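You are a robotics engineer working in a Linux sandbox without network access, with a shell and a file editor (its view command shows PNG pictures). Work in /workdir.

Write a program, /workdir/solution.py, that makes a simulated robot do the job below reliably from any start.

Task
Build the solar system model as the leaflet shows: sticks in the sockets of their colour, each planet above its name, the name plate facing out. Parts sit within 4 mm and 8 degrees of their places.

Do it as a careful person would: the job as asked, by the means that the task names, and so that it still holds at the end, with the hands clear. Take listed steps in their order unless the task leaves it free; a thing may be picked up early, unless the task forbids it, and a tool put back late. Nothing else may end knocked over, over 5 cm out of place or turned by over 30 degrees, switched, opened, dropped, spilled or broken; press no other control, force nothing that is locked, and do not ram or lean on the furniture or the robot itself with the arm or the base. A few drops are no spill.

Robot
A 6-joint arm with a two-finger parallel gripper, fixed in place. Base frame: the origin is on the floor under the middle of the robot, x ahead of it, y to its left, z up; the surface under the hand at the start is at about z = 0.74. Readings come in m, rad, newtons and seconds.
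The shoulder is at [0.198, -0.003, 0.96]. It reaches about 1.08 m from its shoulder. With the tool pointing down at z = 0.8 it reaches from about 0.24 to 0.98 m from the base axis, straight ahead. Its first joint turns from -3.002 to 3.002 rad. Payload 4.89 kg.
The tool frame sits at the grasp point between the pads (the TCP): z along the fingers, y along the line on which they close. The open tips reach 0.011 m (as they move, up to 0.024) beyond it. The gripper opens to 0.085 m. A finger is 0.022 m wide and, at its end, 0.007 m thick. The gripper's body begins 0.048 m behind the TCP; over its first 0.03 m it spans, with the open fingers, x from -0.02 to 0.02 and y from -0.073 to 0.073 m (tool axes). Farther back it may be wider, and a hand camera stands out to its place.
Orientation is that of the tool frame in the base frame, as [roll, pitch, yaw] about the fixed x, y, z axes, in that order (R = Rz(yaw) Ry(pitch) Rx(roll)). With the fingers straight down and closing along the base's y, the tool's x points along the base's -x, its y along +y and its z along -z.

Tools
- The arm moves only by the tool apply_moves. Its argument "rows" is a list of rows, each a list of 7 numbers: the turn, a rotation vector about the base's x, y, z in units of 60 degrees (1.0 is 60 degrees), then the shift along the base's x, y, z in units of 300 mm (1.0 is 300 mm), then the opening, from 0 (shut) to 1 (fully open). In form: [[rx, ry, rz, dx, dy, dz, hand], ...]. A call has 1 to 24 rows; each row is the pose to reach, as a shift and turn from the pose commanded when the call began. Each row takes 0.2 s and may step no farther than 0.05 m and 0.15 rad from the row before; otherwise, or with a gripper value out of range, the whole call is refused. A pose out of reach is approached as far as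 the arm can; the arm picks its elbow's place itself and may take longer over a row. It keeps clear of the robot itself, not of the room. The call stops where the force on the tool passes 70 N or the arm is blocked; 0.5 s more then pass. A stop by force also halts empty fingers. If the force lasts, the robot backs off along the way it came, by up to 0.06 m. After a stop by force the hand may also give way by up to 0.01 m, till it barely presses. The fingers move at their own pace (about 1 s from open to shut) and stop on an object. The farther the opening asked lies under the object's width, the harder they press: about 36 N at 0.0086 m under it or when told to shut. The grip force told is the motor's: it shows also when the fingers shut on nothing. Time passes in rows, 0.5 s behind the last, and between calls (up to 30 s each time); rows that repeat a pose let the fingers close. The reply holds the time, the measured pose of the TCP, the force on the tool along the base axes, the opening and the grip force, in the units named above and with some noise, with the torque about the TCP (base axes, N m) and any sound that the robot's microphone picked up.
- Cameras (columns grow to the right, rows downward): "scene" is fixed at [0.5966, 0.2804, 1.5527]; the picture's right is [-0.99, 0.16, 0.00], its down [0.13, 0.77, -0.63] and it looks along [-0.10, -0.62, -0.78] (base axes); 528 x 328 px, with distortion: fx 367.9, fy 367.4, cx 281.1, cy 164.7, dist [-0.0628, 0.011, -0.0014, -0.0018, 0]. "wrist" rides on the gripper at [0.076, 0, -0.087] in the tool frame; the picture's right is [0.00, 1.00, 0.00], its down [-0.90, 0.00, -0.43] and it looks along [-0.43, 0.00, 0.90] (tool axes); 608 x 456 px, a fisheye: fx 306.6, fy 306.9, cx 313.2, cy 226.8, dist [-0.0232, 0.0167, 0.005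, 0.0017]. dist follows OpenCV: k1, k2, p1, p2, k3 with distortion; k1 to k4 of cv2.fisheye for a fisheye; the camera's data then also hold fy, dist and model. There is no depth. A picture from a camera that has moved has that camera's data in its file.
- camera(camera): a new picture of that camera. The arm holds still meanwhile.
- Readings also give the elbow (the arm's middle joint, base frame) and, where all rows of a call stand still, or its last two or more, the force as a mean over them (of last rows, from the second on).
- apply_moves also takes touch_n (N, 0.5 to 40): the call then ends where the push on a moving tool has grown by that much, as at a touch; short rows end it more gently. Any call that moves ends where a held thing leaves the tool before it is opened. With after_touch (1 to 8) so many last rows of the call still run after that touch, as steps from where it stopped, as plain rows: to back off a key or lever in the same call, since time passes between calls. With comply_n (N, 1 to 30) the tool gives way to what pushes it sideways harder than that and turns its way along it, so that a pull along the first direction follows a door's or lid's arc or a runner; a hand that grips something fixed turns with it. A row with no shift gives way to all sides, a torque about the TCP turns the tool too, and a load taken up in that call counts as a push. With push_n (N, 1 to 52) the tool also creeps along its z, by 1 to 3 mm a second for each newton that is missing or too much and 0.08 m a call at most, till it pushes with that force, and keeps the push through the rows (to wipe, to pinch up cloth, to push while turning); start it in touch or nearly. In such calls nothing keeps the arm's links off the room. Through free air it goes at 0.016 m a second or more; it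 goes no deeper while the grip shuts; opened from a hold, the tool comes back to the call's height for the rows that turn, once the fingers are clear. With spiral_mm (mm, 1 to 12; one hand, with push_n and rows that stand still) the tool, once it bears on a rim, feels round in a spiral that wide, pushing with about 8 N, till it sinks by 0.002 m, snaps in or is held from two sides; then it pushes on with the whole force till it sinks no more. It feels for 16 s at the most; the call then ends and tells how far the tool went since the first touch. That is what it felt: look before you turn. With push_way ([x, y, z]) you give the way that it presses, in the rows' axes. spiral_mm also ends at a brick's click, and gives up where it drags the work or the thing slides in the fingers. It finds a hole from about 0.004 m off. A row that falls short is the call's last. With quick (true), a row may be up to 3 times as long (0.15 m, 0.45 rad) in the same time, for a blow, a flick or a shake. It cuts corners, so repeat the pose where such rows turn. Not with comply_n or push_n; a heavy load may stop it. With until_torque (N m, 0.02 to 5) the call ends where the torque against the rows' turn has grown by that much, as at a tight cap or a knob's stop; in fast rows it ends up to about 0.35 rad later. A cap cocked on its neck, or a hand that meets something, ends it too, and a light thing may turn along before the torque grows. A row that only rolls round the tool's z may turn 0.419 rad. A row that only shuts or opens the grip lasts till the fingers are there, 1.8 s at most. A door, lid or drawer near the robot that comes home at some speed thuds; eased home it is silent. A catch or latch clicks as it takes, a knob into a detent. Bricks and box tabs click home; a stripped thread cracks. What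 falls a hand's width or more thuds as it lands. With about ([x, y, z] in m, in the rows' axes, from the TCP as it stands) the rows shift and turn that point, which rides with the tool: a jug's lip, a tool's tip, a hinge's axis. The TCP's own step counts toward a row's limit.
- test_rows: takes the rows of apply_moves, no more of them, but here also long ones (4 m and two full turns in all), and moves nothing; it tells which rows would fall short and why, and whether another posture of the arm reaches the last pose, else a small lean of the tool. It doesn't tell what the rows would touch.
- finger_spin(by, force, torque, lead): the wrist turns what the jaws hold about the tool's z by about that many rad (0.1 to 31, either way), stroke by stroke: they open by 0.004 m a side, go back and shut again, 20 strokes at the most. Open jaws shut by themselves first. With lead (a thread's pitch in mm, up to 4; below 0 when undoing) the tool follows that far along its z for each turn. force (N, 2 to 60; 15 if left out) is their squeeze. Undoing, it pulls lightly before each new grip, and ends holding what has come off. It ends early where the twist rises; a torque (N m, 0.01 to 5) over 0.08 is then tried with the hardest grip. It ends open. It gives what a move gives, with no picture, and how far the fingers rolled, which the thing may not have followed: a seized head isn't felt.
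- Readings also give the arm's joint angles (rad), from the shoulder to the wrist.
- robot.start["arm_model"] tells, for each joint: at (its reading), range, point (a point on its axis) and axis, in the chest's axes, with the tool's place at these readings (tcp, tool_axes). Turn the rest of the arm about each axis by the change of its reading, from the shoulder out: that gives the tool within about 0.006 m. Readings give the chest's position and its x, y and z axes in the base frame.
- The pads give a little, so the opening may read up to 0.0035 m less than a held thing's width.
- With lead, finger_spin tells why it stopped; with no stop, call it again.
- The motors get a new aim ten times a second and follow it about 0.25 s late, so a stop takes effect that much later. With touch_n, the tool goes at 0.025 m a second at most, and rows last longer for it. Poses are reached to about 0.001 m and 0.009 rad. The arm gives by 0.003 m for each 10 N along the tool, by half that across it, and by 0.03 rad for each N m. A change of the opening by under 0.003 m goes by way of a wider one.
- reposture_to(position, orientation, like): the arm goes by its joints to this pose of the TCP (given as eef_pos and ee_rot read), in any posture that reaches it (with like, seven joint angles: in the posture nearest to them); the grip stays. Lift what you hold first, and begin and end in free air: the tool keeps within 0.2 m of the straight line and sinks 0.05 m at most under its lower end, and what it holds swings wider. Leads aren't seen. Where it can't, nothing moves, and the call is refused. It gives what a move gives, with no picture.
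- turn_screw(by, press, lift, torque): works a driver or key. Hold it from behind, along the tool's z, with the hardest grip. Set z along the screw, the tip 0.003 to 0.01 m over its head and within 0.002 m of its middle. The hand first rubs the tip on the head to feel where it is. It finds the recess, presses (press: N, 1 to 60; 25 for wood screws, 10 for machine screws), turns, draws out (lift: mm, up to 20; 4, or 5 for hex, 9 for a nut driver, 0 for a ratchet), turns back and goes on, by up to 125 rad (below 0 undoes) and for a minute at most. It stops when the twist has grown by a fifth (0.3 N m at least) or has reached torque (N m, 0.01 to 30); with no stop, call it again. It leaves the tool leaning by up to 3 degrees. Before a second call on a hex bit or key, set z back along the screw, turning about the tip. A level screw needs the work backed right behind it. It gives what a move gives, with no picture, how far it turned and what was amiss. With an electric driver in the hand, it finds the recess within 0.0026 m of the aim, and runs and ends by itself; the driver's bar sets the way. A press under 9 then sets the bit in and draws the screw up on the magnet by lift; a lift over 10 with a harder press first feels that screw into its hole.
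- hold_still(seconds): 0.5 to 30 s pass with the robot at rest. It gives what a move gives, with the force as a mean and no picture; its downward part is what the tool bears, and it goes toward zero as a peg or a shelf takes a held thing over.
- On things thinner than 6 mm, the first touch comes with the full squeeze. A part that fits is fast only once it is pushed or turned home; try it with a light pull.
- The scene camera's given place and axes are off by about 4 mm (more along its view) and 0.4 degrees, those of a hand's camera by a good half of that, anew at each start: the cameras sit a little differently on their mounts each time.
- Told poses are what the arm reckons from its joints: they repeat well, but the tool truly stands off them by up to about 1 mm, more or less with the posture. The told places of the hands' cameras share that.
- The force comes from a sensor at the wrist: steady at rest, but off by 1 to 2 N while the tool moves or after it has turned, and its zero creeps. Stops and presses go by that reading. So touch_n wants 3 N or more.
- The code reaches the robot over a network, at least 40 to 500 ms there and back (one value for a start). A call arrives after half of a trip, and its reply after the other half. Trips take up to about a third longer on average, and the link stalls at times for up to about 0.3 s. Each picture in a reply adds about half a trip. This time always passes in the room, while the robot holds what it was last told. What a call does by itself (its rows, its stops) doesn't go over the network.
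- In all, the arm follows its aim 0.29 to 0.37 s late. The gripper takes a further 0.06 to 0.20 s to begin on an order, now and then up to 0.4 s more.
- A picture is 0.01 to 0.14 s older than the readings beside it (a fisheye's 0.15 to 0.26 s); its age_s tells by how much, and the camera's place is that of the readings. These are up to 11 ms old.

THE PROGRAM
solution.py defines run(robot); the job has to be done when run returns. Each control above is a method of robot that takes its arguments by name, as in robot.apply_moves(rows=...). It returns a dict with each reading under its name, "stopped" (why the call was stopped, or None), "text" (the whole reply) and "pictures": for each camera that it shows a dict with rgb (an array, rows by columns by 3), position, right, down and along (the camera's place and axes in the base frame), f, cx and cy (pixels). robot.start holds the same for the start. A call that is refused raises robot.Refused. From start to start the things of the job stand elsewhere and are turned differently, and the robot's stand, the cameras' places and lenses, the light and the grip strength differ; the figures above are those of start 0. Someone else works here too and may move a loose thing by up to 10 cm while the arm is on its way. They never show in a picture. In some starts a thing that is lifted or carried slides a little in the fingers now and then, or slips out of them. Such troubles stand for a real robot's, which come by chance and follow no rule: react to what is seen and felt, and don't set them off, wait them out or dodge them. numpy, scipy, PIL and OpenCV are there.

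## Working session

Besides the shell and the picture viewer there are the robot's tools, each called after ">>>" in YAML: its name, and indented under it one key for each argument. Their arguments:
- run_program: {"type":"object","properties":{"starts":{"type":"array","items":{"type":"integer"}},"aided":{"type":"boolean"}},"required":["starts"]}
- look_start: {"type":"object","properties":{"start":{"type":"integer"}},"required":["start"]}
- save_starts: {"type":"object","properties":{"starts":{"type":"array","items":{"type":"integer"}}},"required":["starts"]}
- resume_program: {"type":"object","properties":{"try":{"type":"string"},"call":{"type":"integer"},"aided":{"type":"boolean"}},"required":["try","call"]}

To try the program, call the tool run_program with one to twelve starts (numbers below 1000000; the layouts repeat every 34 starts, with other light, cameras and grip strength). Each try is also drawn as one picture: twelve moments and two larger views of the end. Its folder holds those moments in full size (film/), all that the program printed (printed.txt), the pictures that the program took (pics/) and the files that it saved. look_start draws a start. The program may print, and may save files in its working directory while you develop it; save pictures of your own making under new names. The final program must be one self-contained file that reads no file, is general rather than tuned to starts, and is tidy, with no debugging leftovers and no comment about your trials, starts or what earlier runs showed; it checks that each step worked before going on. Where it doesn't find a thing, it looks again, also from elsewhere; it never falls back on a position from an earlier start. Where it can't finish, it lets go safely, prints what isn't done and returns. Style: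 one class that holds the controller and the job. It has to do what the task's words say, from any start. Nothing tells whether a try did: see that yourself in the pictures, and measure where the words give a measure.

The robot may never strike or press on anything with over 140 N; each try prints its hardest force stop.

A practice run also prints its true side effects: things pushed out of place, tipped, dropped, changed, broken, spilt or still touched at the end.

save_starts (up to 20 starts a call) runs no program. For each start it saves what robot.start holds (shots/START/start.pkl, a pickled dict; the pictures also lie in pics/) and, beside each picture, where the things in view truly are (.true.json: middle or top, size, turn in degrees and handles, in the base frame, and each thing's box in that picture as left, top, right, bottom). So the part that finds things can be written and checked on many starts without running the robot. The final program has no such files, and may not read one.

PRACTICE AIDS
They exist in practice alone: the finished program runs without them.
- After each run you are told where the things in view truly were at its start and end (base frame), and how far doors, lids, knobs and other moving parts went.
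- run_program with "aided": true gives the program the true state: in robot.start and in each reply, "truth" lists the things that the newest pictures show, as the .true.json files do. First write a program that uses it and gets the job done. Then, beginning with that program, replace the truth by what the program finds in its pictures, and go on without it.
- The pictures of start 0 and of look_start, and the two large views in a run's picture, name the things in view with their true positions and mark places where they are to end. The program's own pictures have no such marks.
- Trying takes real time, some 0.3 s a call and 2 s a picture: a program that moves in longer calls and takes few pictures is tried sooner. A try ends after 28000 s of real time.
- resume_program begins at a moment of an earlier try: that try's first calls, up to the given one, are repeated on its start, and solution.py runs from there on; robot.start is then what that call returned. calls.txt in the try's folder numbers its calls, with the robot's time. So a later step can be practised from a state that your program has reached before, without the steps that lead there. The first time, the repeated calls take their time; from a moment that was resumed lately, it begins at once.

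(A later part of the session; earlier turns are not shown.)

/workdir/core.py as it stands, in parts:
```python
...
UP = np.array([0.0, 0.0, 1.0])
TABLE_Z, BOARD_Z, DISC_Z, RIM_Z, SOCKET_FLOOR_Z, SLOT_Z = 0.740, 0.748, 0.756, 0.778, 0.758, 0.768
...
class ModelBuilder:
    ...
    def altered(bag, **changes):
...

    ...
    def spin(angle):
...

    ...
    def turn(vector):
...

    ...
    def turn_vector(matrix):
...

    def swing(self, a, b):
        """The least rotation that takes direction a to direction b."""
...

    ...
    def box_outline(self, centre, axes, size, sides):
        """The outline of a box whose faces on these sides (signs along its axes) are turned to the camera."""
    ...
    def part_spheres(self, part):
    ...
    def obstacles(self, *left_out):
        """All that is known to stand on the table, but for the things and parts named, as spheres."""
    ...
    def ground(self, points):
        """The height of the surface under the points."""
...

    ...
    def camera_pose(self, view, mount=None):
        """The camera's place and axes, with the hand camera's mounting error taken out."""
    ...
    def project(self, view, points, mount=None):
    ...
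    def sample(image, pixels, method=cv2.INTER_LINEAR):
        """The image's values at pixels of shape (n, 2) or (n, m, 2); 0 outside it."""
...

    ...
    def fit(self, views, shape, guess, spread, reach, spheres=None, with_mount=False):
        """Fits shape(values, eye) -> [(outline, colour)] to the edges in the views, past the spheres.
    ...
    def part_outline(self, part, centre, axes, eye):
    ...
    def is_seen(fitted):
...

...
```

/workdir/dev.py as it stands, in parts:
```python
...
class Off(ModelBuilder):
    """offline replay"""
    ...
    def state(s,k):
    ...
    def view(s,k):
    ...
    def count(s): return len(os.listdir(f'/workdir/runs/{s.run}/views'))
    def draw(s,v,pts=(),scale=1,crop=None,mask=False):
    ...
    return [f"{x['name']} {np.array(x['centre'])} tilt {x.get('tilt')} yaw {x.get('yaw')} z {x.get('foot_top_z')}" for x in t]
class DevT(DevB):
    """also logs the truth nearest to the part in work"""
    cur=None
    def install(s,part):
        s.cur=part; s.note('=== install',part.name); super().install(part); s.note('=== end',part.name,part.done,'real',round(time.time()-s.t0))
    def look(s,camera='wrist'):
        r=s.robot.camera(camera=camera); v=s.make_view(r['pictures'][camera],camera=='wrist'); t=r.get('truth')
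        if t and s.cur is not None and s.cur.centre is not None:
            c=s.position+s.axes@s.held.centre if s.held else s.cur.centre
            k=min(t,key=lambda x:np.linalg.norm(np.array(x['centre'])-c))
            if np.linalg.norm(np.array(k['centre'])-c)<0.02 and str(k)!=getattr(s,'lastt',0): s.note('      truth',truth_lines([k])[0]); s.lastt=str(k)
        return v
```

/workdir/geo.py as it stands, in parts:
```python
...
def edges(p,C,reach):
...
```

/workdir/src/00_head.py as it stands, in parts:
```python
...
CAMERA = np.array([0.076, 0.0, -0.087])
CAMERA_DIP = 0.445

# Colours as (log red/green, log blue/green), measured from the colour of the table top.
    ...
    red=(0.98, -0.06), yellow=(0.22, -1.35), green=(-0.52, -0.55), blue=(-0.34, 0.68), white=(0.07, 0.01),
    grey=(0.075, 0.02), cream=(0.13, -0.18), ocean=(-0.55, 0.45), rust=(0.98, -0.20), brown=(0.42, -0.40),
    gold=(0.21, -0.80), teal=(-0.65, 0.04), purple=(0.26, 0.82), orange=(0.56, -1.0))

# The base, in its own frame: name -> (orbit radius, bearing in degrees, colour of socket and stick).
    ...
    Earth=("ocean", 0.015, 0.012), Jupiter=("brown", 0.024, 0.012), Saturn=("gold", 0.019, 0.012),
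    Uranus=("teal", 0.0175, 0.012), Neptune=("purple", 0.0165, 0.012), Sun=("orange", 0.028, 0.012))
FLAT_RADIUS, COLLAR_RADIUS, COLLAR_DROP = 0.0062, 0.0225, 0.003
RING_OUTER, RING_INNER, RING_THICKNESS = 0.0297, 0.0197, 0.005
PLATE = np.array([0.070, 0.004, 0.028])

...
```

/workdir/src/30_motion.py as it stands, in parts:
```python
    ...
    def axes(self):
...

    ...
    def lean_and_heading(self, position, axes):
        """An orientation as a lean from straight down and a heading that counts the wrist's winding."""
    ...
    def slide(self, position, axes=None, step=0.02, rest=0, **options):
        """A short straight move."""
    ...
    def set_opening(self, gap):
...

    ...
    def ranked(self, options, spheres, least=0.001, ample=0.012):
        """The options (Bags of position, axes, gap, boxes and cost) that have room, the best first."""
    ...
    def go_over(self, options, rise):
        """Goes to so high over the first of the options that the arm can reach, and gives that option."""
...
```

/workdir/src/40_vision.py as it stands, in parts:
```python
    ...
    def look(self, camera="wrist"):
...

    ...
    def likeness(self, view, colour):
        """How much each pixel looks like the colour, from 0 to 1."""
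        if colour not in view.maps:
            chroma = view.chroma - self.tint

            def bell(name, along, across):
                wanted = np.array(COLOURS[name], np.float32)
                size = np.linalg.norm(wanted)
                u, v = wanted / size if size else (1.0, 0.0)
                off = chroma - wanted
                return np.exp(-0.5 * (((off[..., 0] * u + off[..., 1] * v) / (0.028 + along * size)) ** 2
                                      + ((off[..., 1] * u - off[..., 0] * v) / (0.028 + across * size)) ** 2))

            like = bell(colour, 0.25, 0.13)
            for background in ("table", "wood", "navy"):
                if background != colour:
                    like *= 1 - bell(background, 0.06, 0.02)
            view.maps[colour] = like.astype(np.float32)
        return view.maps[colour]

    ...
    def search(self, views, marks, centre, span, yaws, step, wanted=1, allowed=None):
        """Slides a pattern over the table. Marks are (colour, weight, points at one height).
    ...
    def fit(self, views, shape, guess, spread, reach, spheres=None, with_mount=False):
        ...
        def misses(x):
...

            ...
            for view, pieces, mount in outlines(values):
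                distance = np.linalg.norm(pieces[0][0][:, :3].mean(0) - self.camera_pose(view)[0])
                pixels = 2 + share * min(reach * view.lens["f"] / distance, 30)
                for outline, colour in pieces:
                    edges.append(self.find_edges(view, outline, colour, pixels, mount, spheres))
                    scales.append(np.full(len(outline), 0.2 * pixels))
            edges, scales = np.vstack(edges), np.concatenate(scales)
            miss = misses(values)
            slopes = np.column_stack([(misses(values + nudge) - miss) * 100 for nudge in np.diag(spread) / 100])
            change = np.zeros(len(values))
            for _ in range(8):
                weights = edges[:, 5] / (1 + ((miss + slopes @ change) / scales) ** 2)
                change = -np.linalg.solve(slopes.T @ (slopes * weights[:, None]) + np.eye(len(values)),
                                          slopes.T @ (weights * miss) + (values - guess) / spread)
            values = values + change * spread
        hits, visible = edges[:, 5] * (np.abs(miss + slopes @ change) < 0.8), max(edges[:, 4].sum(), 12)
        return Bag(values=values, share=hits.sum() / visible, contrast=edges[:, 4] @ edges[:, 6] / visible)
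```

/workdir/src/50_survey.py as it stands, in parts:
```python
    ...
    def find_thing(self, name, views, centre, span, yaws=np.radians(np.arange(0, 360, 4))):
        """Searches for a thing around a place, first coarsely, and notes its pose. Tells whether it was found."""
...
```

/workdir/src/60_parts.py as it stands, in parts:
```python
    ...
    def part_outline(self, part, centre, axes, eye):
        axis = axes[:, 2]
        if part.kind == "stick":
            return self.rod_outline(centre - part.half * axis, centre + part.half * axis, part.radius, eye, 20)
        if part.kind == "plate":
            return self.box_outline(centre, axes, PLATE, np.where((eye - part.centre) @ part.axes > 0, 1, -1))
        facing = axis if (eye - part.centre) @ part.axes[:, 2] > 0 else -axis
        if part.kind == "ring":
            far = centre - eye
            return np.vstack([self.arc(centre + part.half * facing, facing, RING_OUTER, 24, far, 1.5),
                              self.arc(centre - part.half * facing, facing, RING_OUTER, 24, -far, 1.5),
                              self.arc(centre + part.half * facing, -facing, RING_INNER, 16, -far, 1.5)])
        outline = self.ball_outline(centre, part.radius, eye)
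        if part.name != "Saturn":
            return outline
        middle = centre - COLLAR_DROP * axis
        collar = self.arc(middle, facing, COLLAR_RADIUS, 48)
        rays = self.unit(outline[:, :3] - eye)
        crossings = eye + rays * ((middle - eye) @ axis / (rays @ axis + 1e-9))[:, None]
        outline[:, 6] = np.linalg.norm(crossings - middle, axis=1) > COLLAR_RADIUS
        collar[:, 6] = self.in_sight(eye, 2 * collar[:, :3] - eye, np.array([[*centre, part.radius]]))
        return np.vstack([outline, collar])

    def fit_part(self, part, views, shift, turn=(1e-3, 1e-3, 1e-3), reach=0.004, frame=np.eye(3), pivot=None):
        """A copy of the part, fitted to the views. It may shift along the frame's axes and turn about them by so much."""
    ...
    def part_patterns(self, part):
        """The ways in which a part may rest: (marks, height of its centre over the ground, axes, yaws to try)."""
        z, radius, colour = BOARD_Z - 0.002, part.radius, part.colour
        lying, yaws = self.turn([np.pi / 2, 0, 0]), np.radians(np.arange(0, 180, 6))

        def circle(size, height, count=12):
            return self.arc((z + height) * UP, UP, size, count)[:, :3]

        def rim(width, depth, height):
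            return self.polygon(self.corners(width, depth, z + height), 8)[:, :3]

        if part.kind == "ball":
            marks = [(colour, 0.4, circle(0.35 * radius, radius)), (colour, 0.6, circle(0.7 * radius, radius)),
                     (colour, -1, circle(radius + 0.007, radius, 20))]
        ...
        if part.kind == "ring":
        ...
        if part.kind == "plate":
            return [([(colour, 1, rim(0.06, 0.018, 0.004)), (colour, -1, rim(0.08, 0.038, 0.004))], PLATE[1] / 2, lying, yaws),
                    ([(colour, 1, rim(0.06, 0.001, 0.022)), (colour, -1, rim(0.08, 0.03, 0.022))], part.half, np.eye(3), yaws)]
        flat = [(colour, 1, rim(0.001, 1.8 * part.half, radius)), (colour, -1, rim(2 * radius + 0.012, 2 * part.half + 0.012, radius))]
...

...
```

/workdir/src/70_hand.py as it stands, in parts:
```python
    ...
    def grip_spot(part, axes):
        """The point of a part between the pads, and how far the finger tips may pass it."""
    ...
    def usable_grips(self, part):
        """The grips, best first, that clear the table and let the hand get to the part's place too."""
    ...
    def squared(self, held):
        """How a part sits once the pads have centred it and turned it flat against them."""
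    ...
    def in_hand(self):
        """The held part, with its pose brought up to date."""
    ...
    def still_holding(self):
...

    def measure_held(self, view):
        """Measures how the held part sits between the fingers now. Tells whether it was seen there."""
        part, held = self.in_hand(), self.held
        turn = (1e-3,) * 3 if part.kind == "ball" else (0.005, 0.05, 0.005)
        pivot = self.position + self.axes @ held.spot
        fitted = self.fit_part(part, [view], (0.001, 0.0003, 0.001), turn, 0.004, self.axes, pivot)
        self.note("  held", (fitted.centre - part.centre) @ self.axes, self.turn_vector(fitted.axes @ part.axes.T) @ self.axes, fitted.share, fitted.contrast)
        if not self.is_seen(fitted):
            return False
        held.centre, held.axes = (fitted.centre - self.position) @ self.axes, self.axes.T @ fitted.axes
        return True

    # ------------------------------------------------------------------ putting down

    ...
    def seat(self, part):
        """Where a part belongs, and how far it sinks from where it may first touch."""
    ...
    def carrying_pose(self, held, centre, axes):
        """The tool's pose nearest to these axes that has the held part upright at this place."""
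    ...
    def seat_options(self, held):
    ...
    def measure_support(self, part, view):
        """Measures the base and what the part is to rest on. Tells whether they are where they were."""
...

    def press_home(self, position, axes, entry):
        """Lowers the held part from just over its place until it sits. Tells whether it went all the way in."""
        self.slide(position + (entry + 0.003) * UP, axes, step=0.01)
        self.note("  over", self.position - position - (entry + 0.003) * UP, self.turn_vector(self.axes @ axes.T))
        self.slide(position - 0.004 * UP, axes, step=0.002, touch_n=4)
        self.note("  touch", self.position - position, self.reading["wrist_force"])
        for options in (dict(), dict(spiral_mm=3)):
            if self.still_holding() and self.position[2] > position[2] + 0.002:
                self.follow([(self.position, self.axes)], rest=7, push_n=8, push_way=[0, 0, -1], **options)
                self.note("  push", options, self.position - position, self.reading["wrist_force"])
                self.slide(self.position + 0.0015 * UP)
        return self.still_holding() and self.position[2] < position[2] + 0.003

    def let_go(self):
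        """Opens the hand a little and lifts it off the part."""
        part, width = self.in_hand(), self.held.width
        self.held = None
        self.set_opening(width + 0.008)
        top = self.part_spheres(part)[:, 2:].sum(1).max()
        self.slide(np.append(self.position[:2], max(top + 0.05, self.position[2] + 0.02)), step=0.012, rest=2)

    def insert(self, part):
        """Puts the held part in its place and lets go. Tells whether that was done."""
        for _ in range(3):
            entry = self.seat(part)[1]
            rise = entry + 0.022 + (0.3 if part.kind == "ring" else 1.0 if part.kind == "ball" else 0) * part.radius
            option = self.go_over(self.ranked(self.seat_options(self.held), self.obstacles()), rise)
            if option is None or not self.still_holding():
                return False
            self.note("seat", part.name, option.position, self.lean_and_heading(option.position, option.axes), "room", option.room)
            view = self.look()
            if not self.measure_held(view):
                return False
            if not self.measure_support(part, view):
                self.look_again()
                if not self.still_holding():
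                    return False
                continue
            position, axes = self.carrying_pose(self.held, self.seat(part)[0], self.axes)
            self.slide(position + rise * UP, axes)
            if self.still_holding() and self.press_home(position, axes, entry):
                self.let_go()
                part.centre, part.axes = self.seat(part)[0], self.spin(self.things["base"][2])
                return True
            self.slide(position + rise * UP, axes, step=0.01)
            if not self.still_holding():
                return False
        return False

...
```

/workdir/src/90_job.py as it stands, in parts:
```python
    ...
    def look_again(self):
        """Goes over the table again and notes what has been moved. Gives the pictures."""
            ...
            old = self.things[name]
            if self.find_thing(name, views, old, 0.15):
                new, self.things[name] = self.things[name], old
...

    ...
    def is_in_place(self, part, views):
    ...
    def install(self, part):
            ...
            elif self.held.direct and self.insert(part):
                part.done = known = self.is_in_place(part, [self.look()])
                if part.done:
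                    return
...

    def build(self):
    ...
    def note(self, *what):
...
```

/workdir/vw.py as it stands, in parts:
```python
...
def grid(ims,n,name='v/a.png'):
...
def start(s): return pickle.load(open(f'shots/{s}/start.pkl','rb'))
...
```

View /workdir/v/a.png

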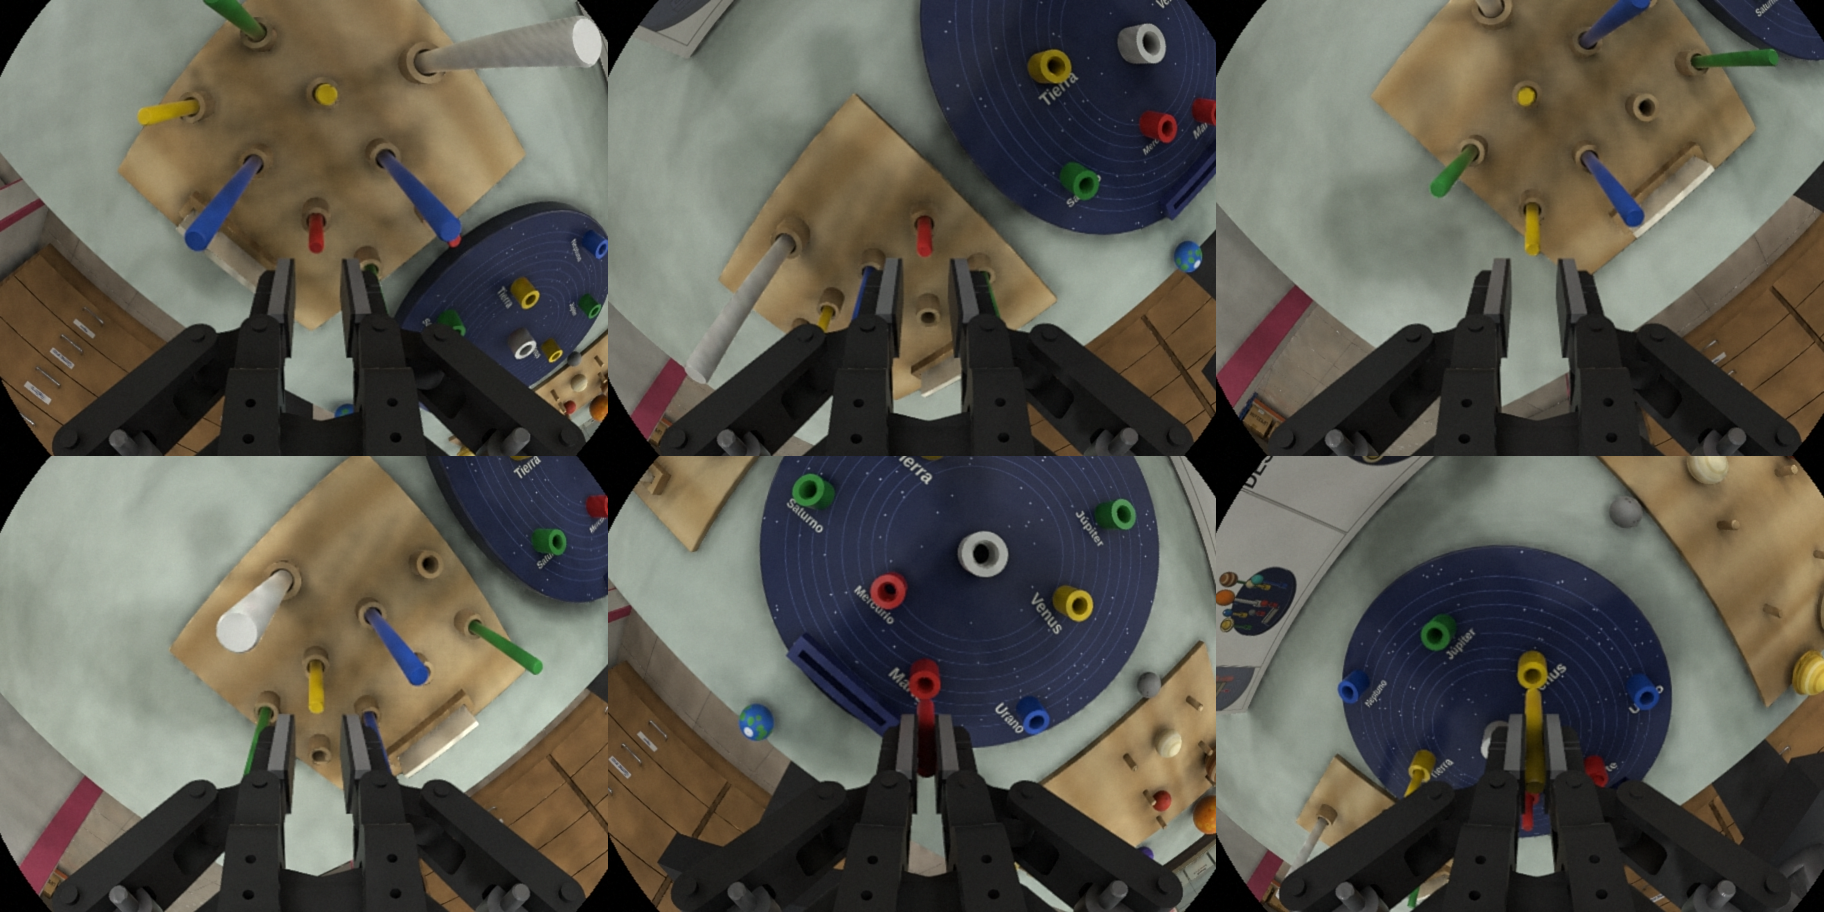

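```bash
cd /workdir && cat > t7.py <<'E'
from dev import *
from vw import grid
o=Off('010_start0',14)
pl=o.parts[-1]
best=[]
for k in list(range(3,34))+list(range(833,838))+[867]:
    o.state(k); v=o.view(k)
    u=o.project(v,pl.centre[None]); 
    if o.sample(v.free,u)[0]>0.9:
        e=o.camera_pose(v)[0]; d=e-pl.centre
        best.append((np.linalg.norm(d),k,(d@pl.axes)/np.linalg.norm(d)))
best.sort(key=lambda x:x[0])
ims=[]
for d,k,dirn in best[:15]:
    print(k,round(d,3),dirn)
    o.state(k); v=o.view(k); e=o.camera_pose(v)[0]
    ims.append(o.draw(v,[o.part_outline(pl,pl.centre,pl.axes,e)[::3]],2.5,(pl.centre,360)))
grid(ims,5)
E
python3 t7.py
```

```text
835 0.181 [-0.6132  0.1813  0.7688]
836 0.183 [0.4219 0.4829 0.7673]
14 0.204 [-0.1402  0.5293  0.8367]
27 0.221 [-0.1006  0.4961  0.8624]
33 0.242 [-0.5857  0.4318  0.6859]
18 0.243 [-0.8498 -0.3845  0.3605]
833 0.253 [-0.3108  0.4766  0.8223]
30 0.254 [0.1103 0.6526 0.7497]
834 0.261 [-0.6911  0.4882  0.533 ]
21 0.274 [-0.6904  0.417   0.5911]
20 0.274 [-0.6803  0.6508  0.3372]
16 0.278 [-0.7983  0.1844  0.5733]
17 0.327 [-0.9321  0.2318  0.2783]
13 0.368 [0.5979 0.4463 0.6659]
11 0.404 [0.626  0.1994 0.7539]
```

View /workdir/v/a.png

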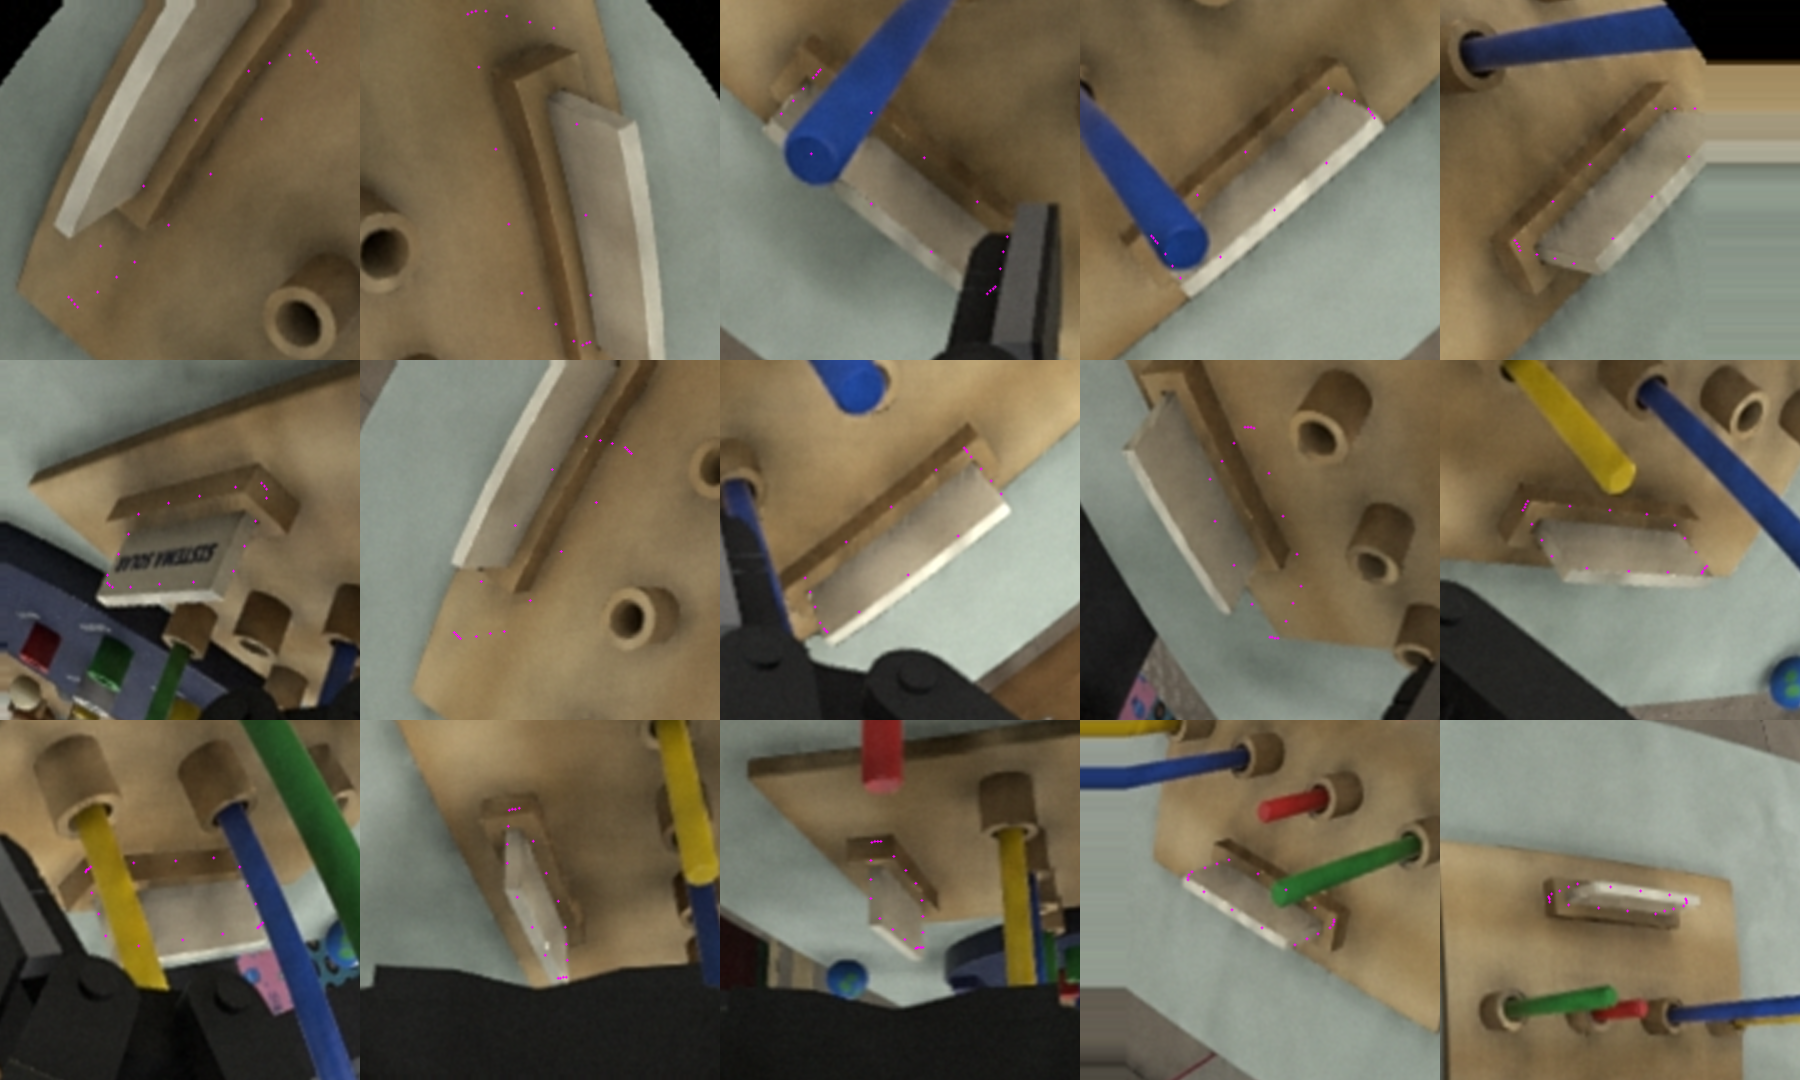

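```bash
cd /workdir && cat > t7.py <<'E'
from dev import *
from vw import grid
o=Off('010_start0',14)
pl=o.parts[-1]
views=[o.view(k) for k in (14,27,30,18,21,20,16,17,11,13)]
def shape(x,eye):
    size=np.array([x[3],x[4],x[5]]); R=o.turn(pl.axes@[x[6],0,x[7]])@pl.axes
    c=pl.centre+pl.axes@[x[0],x[1],0]; c[2]=BOARD_Z; c=c+R[:,2]*size[2]/2
    out=o.box_outline(c,R,size,np.where((eye-pl.centre)@pl.axes>0,1,-1))
    out[:,6]=out[:,2]>0.763
    return [(out,None)]
x=[0,0,0,.07,.004,.035,0,0]
for r in (0.004,0.002):
    f=o.fit(views,shape,x,[.002,.002,1e-4,.003,.001,.004,.03,.02],r,o.obstacles('name plate','rack')); x=f.values; print(x,f.share)
ims=[o.draw(v,[shape(x,o.camera_pose(v)[0])[0][0]],3,(pl.centre,360)) for v in views]
grid(ims,5)
for v in views:
    c=pl.centre+pl.axes@[x[0],x[1],0]; c[2]=BOARD_Z+x[5]
    top=c+np.linspace(-.025,.025,9)[:,None]*pl.axes[:,0]
    face=top-0.008*UP
    print(v.id,np.median(o.sample(v.chroma,o.project(v,top)),0)-o.tint,np.median(o.sample(v.chroma,o.project(v,face)),0)-o.tint)
E
python3 t7.py
```

```text
[-0.0009 -0.      0.      0.0701  0.0045  0.0341 -0.0051  0.0015] 0.7884615384615384
[-0.0009 -0.0001  0.      0.0701  0.0046  0.0341 -0.0078  0.0017] 0.7788461538461539
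14 [ 0.0822 -0.0368] [ 0.1506 -0.1055]
27 [ 0.0846 -0.0273] [ 0.1355 -0.0967]
30 [ 0.0778 -0.0251] [ 0.1455 -0.1077]
18 [ 0.0852 -0.0173] [ 0.1228 -0.1084]
21 [ 0.0845 -0.0337] [ 0.1422 -0.1106]
20 [ 0.078  -0.0282] [ 0.1361 -0.0898]
16 [ 0.0858 -0.0361] [ 0.108  -0.0679]
17 [ 0.0729 -0.0241] [ 0.1353 -0.1054]
11 [ 0.0965 -0.046 ] [ 0.0945 -0.0425]
13 [ 0.0631 -0.0185] [ 0.1307 -0.0929]
```

View /workdir/v/a.png

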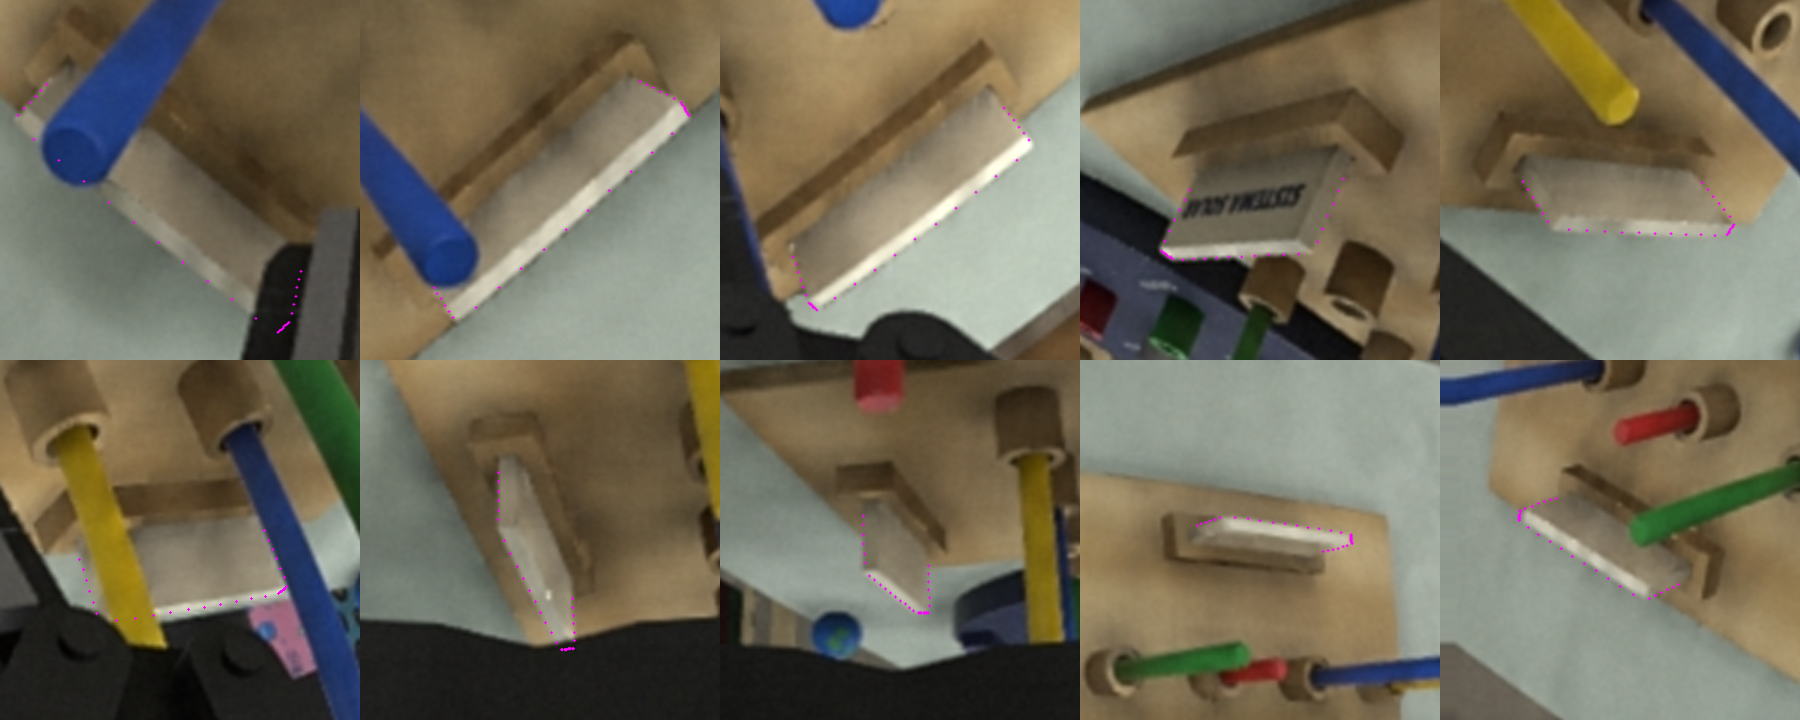

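```bash
cd /workdir && cat > ed.py <<'E'
def sub(f,a,b,n=1):
    p='/workdir/src/'+f if not f.startswith('/') else f; s=open(p).read()
    assert s.count(a)>=1,(f,a)
    assert n==0 or s.count(a)==n,(f,a,s.count(a))
    open(p,'w').write(s.replace(a,b))
def method(f,name,new):
    """replace a whole method"""
    import re
    p='/workdir/src/'+f; s=open(p).read()
    m=re.search(r'(    @\w+\n)?    def '+name+r'\(.*?(?=\n\n+    (?:def |@|# ---|# Out)|\n*\Z)',s,re.S)
    assert m,name
    open(p,'w').write(s[:m.start()]+new.strip('\n')+s[m.end():])
E
cat > e1.py <<'E'
from ed import *
sub('00_head.py','''    grey=(0.075, 0.02), cream=(0.13, -0.18), ocean=(-0.55, 0.45), rust=(0.98, -0.20), brown=(0.42, -0.40),
    gold=(0.21, -0.80), teal=(-0.65, 0.04), purple=(0.26, 0.82), orange=(0.56, -1.0))
''','''    grey=(0.075, 0.02), cream=(0.13, -0.18), ocean=(-0.55, 0.57), rust=(0.99, -0.23), brown=(0.43, -0.39),
    gold=(0.21, -0.80), teal=(-0.64, 0.04), purple=(0.26, 0.82), orange=(0.58, -1.08), ivory=(0.12, -0.08),
    land=(-0.58, -0.40))
SECOND_SHADE = dict(white="ivory", ocean="land")
''')
sub('00_head.py','Neptune=("purple", 0.0165, 0.012), Sun=("orange", 0.028, 0.012))','Neptune=("purple", 0.017, 0.012), Sun=("orange", 0.028, 0.017))')
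sub('00_head.py','PLATE = np.array([0.070, 0.004, 0.028])','PLATE = np.array([0.070, 0.005, 0.034])')
sub('00_head.py','CAMERA_DIP = 0.445\n','TRIALS = np.array([(0, 0), (2, 0), (-2, 0), (0, 2), (0, -2), (4, 0), (-4, 0)]) / 1000\n')
sub('40_vision.py','''            like = bell(colour, 0.25, 0.13)
''','''            like = np.maximum(bell(colour, 0.25, 0.13), bell(SECOND_SHADE.get(colour, colour), 0.25, 0.13))
''')
sub('40_vision.py','''            slopes = np.column_stack([(misses(values + nudge) - miss) * 100 for nudge in np.diag(spread) / 100])
            change = np.zeros(len(values))
            for _ in range(8):
                weights = edges[:, 5] / (1 + ((miss + slopes @ change) / scales) ** 2)
                change = -np.linalg.solve(slopes.T @ (slopes * weights[:, None]) + np.eye(len(values)),
                                          slopes.T @ (weights * miss) + (values - guess) / spread)
            values = values + change * spread
''','''            slopes = [(misses(values + nudge) - miss) * 100 for nudge in np.diag(spread) / 100]
            swelling = np.full(len(miss), 0.3)
            slopes, change = np.column_stack([*slopes, swelling]), np.zeros(len(values) + 1)
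            for _ in range(8):
                weights = edges[:, 5] / (1 + ((miss + slopes @ change) / scales) ** 2)
                change = -np.linalg.solve(slopes.T @ (slopes * weights[:, None]) + np.eye(len(change)),
                                          slopes.T @ (weights * miss) + np.append((values - guess) / spread, 0))
            values = values + change[:-1] * spread
''')
sub('60_parts.py','''            return self.box_outline(centre, axes, PLATE, np.where((eye - part.centre) @ part.axes > 0, 1, -1))
''','''            outline = self.box_outline(centre, axes, PLATE, np.where((eye - part.centre) @ part.axes > 0, 1, -1))
            if part.kept or part.done:
                outline[:, 6] = outline[:, 2] > centre[2] - 0.002
            return outline
''')
sub('60_parts.py','''rim(0.06, 0.018, 0.004)), (colour, -1, rim(0.08, 0.038, 0.004))]''','''rim(0.06, 0.024, 0.005)), (colour, -1, rim(0.08, 0.044, 0.005))]''')
sub('60_parts.py','''rim(0.06, 0.001, 0.022)), (colour, -1, rim(0.08, 0.03, 0.022))]''','''rim(0.06, 0.001, 0.028)), (colour, -1, rim(0.08, 0.03, 0.028))]''')
sub('90_job.py','self.find_thing(name, views, old, 0.15)','self.find_thing(name, views, old, 0.15, old[2] + np.radians(np.arange(-40, 41, 4)))')

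method('70_hand.py','pick','''
    def level_axes(self):
        """The tool's axes with its lean taken out."""
        return self.swing(self.axes[:, 2], -UP) @ self.axes

    def measure_below(self, part):
        """Measures the part under the open hand. Gives it as it lies now, or None if it is not where it was."""
        view = self.look()
        turn = (1e-3,) * 3 if part.kind == "ball" else (0.01, 0.01, 0.03)
        fitted = self.fit_part(part, [view], (0.003, 0.003, 0.0002), turn, 0.006)
        shift = np.linalg.norm(fitted.centre - part.centre)
        self.note("  hover", fitted.centre, fitted.centre - part.centre, fitted.axes[:, 2], fitted.share, fitted.contrast)
        if not self.is_seen(fitted) or shift > 0.003:
            return None
        return self.fit_part(part, part.views + [view] * 2, (0.002,) * 3, turn, 0.002) if part.views and shift < 0.002 else fitted

    def reach_down(self, position, axes, to_ground):
        """Lowers the open hand to a grip; for a thin part, until the finger tips feel the ground. Tells whether it got there."""
        self.slide(np.append(position[:2], self.position[2]), axes)
        if self.slide(position + 0.004 * to_ground * UP, axes, step=0.005, touch_n=6) and to_ground:
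            if not self.slide(position - 0.003 * UP, axes, step=0.0007, touch_n=3):
                self.note("  ground", self.position - position, self.reading["wrist_force"])
                self.slide(self.position + 0.0004 * UP, axes)
        self.note("  at grip", self.position - position, self.reading["wrist_force"])
        return self.position[2] < position[2] + 0.002

    def pick(self, part):
        """Takes hold of a part and lifts it clear. Tells whether it is in the hand."""
        top = self.part_spheres(part)[:, 2:].sum(1).max()
        spot, deepest = self.grip_spot(part, part.axes * np.sign(part.axes[2, 2] + 1e-9))
        grip = self.go_over(self.usable_grips(part), top - spot[2] + deepest + 0.022)
        if grip is None:
            return False
        self.note("grip", part.name, grip.position, self.lean_and_heading(grip.position, grip.axes), "room", grip.room, "gap", grip.gap, "direct", grip.held.direct, grip.held.upward)
        fitted = self.measure_below(part)
        if fitted is None:
            return False
        change = fitted.axes @ part.axes.T
        spot = grip.position + grip.axes @ grip.held.spot
        position = grip.position + fitted.centre + change @ (spot - part.centre) - spot
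        axes = self.spin(self.turn_vector(change)[2]) @ grip.axes
        inner = axes.T @ change @ grip.axes @ grip.held.axes
        part.centre, part.axes = fitted.centre, fitted.axes
        if self.reach_down(position, axes, spot[2] - self.ground(spot) < 0.007):
            self.set_opening(0)
            self.note("  shut", self.reading["finger_gap"], self.reading["wrist_force"])
            if max(grip.held.width - 0.004, 0.002) < self.reading["finger_gap"] < grip.held.width + 0.002:
                self.held = self.squared(self.altered(grip.held, centre=(part.centre - self.position) @ self.axes, axes=inner))
            else:
                self.set_opening(grip.gap)
        part.views, part.kept = [], False
        self.slide(self.position + 0.025 * UP, step=0.008)
        return self.still_holding()
''')
method('70_hand.py','measure_held','''
    def measure_held(self, view):
        """Measures how the held part sits between the fingers now. Tells whether it was seen there."""
        part, held = self.in_hand(), self.held
        turn = (1e-3,) * 3 if part.kind == "ball" else (0.008, 0.02, 0.005)
        pivot = self.position + self.axes @ held.spot
        fitted = self.fit_part(part, [view], (0.0005, 0.0006, 0.003), turn, 0.004, self.level_axes(), pivot)
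        self.note("  held", (fitted.centre - part.centre) @ self.axes, self.turn_vector(fitted.axes @ part.axes.T) @ self.axes, fitted.share, fitted.contrast)
        if not self.is_seen(fitted):
            return False
        held.centre, held.axes = (fitted.centre - self.position) @ self.axes, self.axes.T @ fitted.axes
        return True
''')
method('70_hand.py','press_home','''
    def press_home(self, position, axes, entry):
        """Lowers the held part into its place, trying beside it where it meets a rim. Tells whether it went in."""
        for aim in position + TRIALS @ self.level_axes()[:, :2].T:
            self.slide(np.append(aim[:2], self.position[2]), axes, step=0.005, rest=1)
            if self.position[2] > aim[2] + entry + 0.008:
                self.slide(aim + (entry + 0.003) * UP, axes, step=0.005, touch_n=5)
            self.note("  over", self.position - position - entry * UP, self.turn_vector(self.axes @ axes.T))
            self.slide(aim - 0.004 * UP, axes, step=0.002, touch_n=4)
            self.note("  touch", self.position - position, self.reading["wrist_force"])
            before, left = np.inf, self.position[2] - position[2]
            while self.still_holding() and 0.0015 < left < before - 0.0015:
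                self.follow([(self.position, self.axes)], rest=6, push_n=8, push_way=[0, 0, -1])
                self.note("  push", self.position - position, self.reading["wrist_force"])
                before, left = left, self.position[2] - position[2]
            if not self.still_holding():
                return False
            if left < entry - 0.004:
                self.slide(self.position + 0.0005 * UP)
                return True
            self.slide(self.position + 0.005 * UP, axes)
        return False
''')
method('70_hand.py','insert','''
    def insert(self, part):
        """Puts the held part in its place and lets go. Tells whether that was done."""
        for _ in range(2):
            entry = self.seat(part)[1]
            rise = entry + 0.022 + dict(stick=0.5 * part.half + part.radius, ball=part.radius, ring=0.01, plate=0)[part.kind]
            option = self.go_over(self.ranked(self.seat_options(self.held), self.obstacles()), rise)
            if option is None or not self.still_holding():
                return False
            self.note("seat", part.name, option.position, self.lean_and_heading(option.position, option.axes), "room", option.room)
            view = self.look()
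            if not self.measure_held(view):
                return False
            if self.measure_support(part, view):
                position, axes = self.carrying_pose(self.held, self.seat(part)[0], self.axes)
                if self.press_home(position, axes, entry):
                    self.let_go()
                    part.centre, part.axes = self.seat(part)[0], self.spin(self.things["base"][2])
                    return True
                self.slide(position + rise * UP, axes, step=0.01)
            else:
                self.look_again()
            if not self.still_holding():
                return False
        return False
''')
sub('90_job.py','''                part.done = known = self.is_in_place(part, [self.look()])
''','''                part.done = True
                part.done = known = self.is_in_place(part, [self.look()])
''')
sub('/workdir/dev.py','''class DevT(DevB):
    """also logs the truth nearest to the part in work"""
    cur=None
    def install(s,part):
        s.cur=part; s.note('=== install',part.name); super().install(part); s.note('=== end',part.name,part.done,'real',round(time.time()-s.t0))
''','''class Abort(BaseException): pass
class DevT(DevB):
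    """also logs the truth nearest to the part in work"""
    cur=None; only=None; cap=1500; partcap=300; stop=True; tp=None
    def go(s,**k):
        vars(s).update(k)
        try: s.build()
        except Abort as e: print('ABORT',e); s.note('ABORT',e)
    def follow(s,*a,**k):
        if time.time()-s.t0>s.cap: raise Abort('cap')
        if s.tp and time.time()-s.tp>s.partcap: raise Abort('part cap')
        return super().follow(*a,**k)
    def install(s,part):
        if s.only is not None and not any(o==part.name or o==part.kind for o in s.only): return
        s.cur=part; s.tp=time.time(); s.note('=== install',part.name); super().install(part); s.note('=== end',part.name,part.done,'real',round(time.time()-s.t0)); s.tp=None
        if s.stop and not part.done: raise Abort('failed '+part.name)
''')
E
python3 e1.py && ./mk.sh && cat > t7.py <<'E'
from dev import *
o=Off('010_start0',14)
for k in (14,24,27,30,838):
    o.state(k); v=o.view(k); o.look=lambda:v
    p=min([p for p in o.parts if p.centre is not None],key=lambda p:np.linalg.norm(p.centre[:2]-o.position[:2])); p.views=[]
    print(p.name); o.measure_below(p)
for k in (81,106,120,839,847,130,138,146,855):
    o.state(k); v=o.view(k); print(o.held.part.name); o.measure_held(v)
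E
python3 t7.py
cat > solution.py <<'E'
import sys; sys.path.insert(0,'/workdir')
from dev import *
def run(robot):
    DevT(robot).go(only=['stick','plate','Saturn','ring'],cap=900,partcap=150,stop=True)
E
```

```text
red stick of Mars
  hover [ 0.6487 -0.0944  0.7727] [ 0.001   0.0003 -0.    ] [ 0.0003 -0.0025  1.    ] 1.0000 0.6488
red stick of Mercury
  hover [ 0.6511 -0.1694  0.7727] [ 0.0003 -0.0004 -0.    ] [ 0.0001 -0.0002  1.    ] 1.0000 0.7582
yellow stick of Earth
  hover [ 0.7197 -0.0246  0.7827] [ 0.0007 -0.0001 -0.    ] [-0.0005 -0.0004  1.    ] 0.9750 0.8061
yellow stick of Venus
  hover [ 0.7224 -0.0987  0.7827] [0.0004 0.0001 0.    ] [-0.0002  0.0001  1.    ] 0.9500 0.8014
white stick of Sun
  hover [ 0.7664 -0.1167  0.8129] [-0.0004 -0.0007 -0.    ] [ 0.1058 -0.0103  0.9943] 1.0000 0.7987
green stick of Saturn
  held [ 0.0001  0.0001 -0.0002] [ 0.0012  0.0027 -0.    ] 0.9021 0.4641
blue stick of Neptune
  held [ 0.001  -0.0005 -0.0001] [0.0062 0.0233 0.0002] 0.5429 0.4142
blue stick of Uranus
  held [-0.0011  0.0003 -0.0001] [-0.0002 -0.025  -0.0001] 0.9143 0.4217
white stick of Sun
  held [ 0.003   0.0001 -0.0003] [ 0.0018  0.0562 -0.0001] 0.7317 0.4546
white stick of Sun
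  held [-0.0003  0.0004  0.0003] [ 0.0012 -0.008  -0.0009] 0.9530 0.6148
Mars
  held [-0.0002  0.0004  0.0001] [ 0.  0. -0.] 0.9643 0.4362
Mercury
  held [-0.0002  0.      0.0008] [-0. -0.  0.] 0.6552 0.5002
Earth
  held [ 0.0001  0.0008 -0.0005] [-0.  0.  0.] 0.9032 0.3647
Sun
  held [-0.0004  0.      0.0002] [ 0.  0. -0.] 0.8485 0.2278
```

>>> run_program:
  starts: [0]
  aided: true

```text
start 0: the program ran to its end; ended at 553 s after 348 calls; force stops 0; side effects: none; picture: runs/011_start0/film.png
truly, at the start (base frame, m): starry model base middle [0.521, -0.292, 0.759], turned -135.0 degrees; red stick middle [0.648, -0.093, 0.773], turned -135.0 degrees; grey planet middle [0.435, -0.45, 0.75], turned 75.0 degrees; yellow stick middle [0.723, -0.097, 0.783], turned -135.0 degrees; cream planet middle [0.38, -0.492, 0.761], turned 137.0 degrees; yellow stick middle [0.719, -0.023, 0.783], turned -135.0 degrees; blue planet middle [0.402, -0.129, 0.754], turned 167.0 degrees; red stick middle [0.651, -0.167, 0.773], turned -135.0 degrees; red planet middle [0.293, -0.535, 0.759], turned 148.0 degrees; green stick middle [0.758, -0.062, 0.793], turned -135.0 degrees; brown planet middle [0.348, -0.605, 0.771], turned -74.0 degrees; planet ring middle [0.206, -0.412, 0.758], turned -135.0 degrees; green stick middle [0.613, -0.128, 0.793], turned -135.0 degrees; yellow planet middle [0.236, -0.345, 0.766], turned -144.0 degrees; blue stick middle [0.684, -0.058, 0.803], turned -135.0 degrees; teal planet middle [0.493, -0.647, 0.757], turned -60.0 degrees
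truly, at the end (base frame, m): starry model base middle [0.521, -0.292, 0.759], turned -135.0 degrees; red stick middle [0.447, -0.262, 0.783], turned -143.0 degrees; grey planet middle [0.435, -0.45, 0.75], turned 75.0 degrees; yellow stick middle [0.498, -0.35, 0.793], turned -135.0 degrees; cream planet middle [0.38, -0.492, 0.761], turned 137.0 degrees; yellow stick middle [0.586, -0.266, 0.793], turned -135.0 degrees; blue planet middle [0.402, -0.129, 0.754], turned 167.0 degrees; red stick middle [0.5, -0.243, 0.783], turned -135.0 degrees; red planet middle [0.293, -0.535, 0.759], turned 148.0 degrees; green stick middle [0.556, -0.376, 0.803], turned -136.0 degrees; brown planet middle [0.348, -0.605, 0.771], turned -74.0 degrees; planet ring middle [0.56, -0.201, 0.853], turned -119.0 degrees; yellow planet middle [0.559, -0.201, 0.854], turned -143.0 degrees; blue stick middle [0.629, -0.337, 0.813], turned -135.0 degrees; teal planet middle [0.493, -0.647, 0.757], turned -60.0 degrees; blue stick middle [0.422, -0.334, 0.813], turned -150.0 degrees
not done: ['Mars', 'Mercury', 'Earth', 'Venus', 'Jupiter', 'Neptune', 'Uranus', 'Sun']
```

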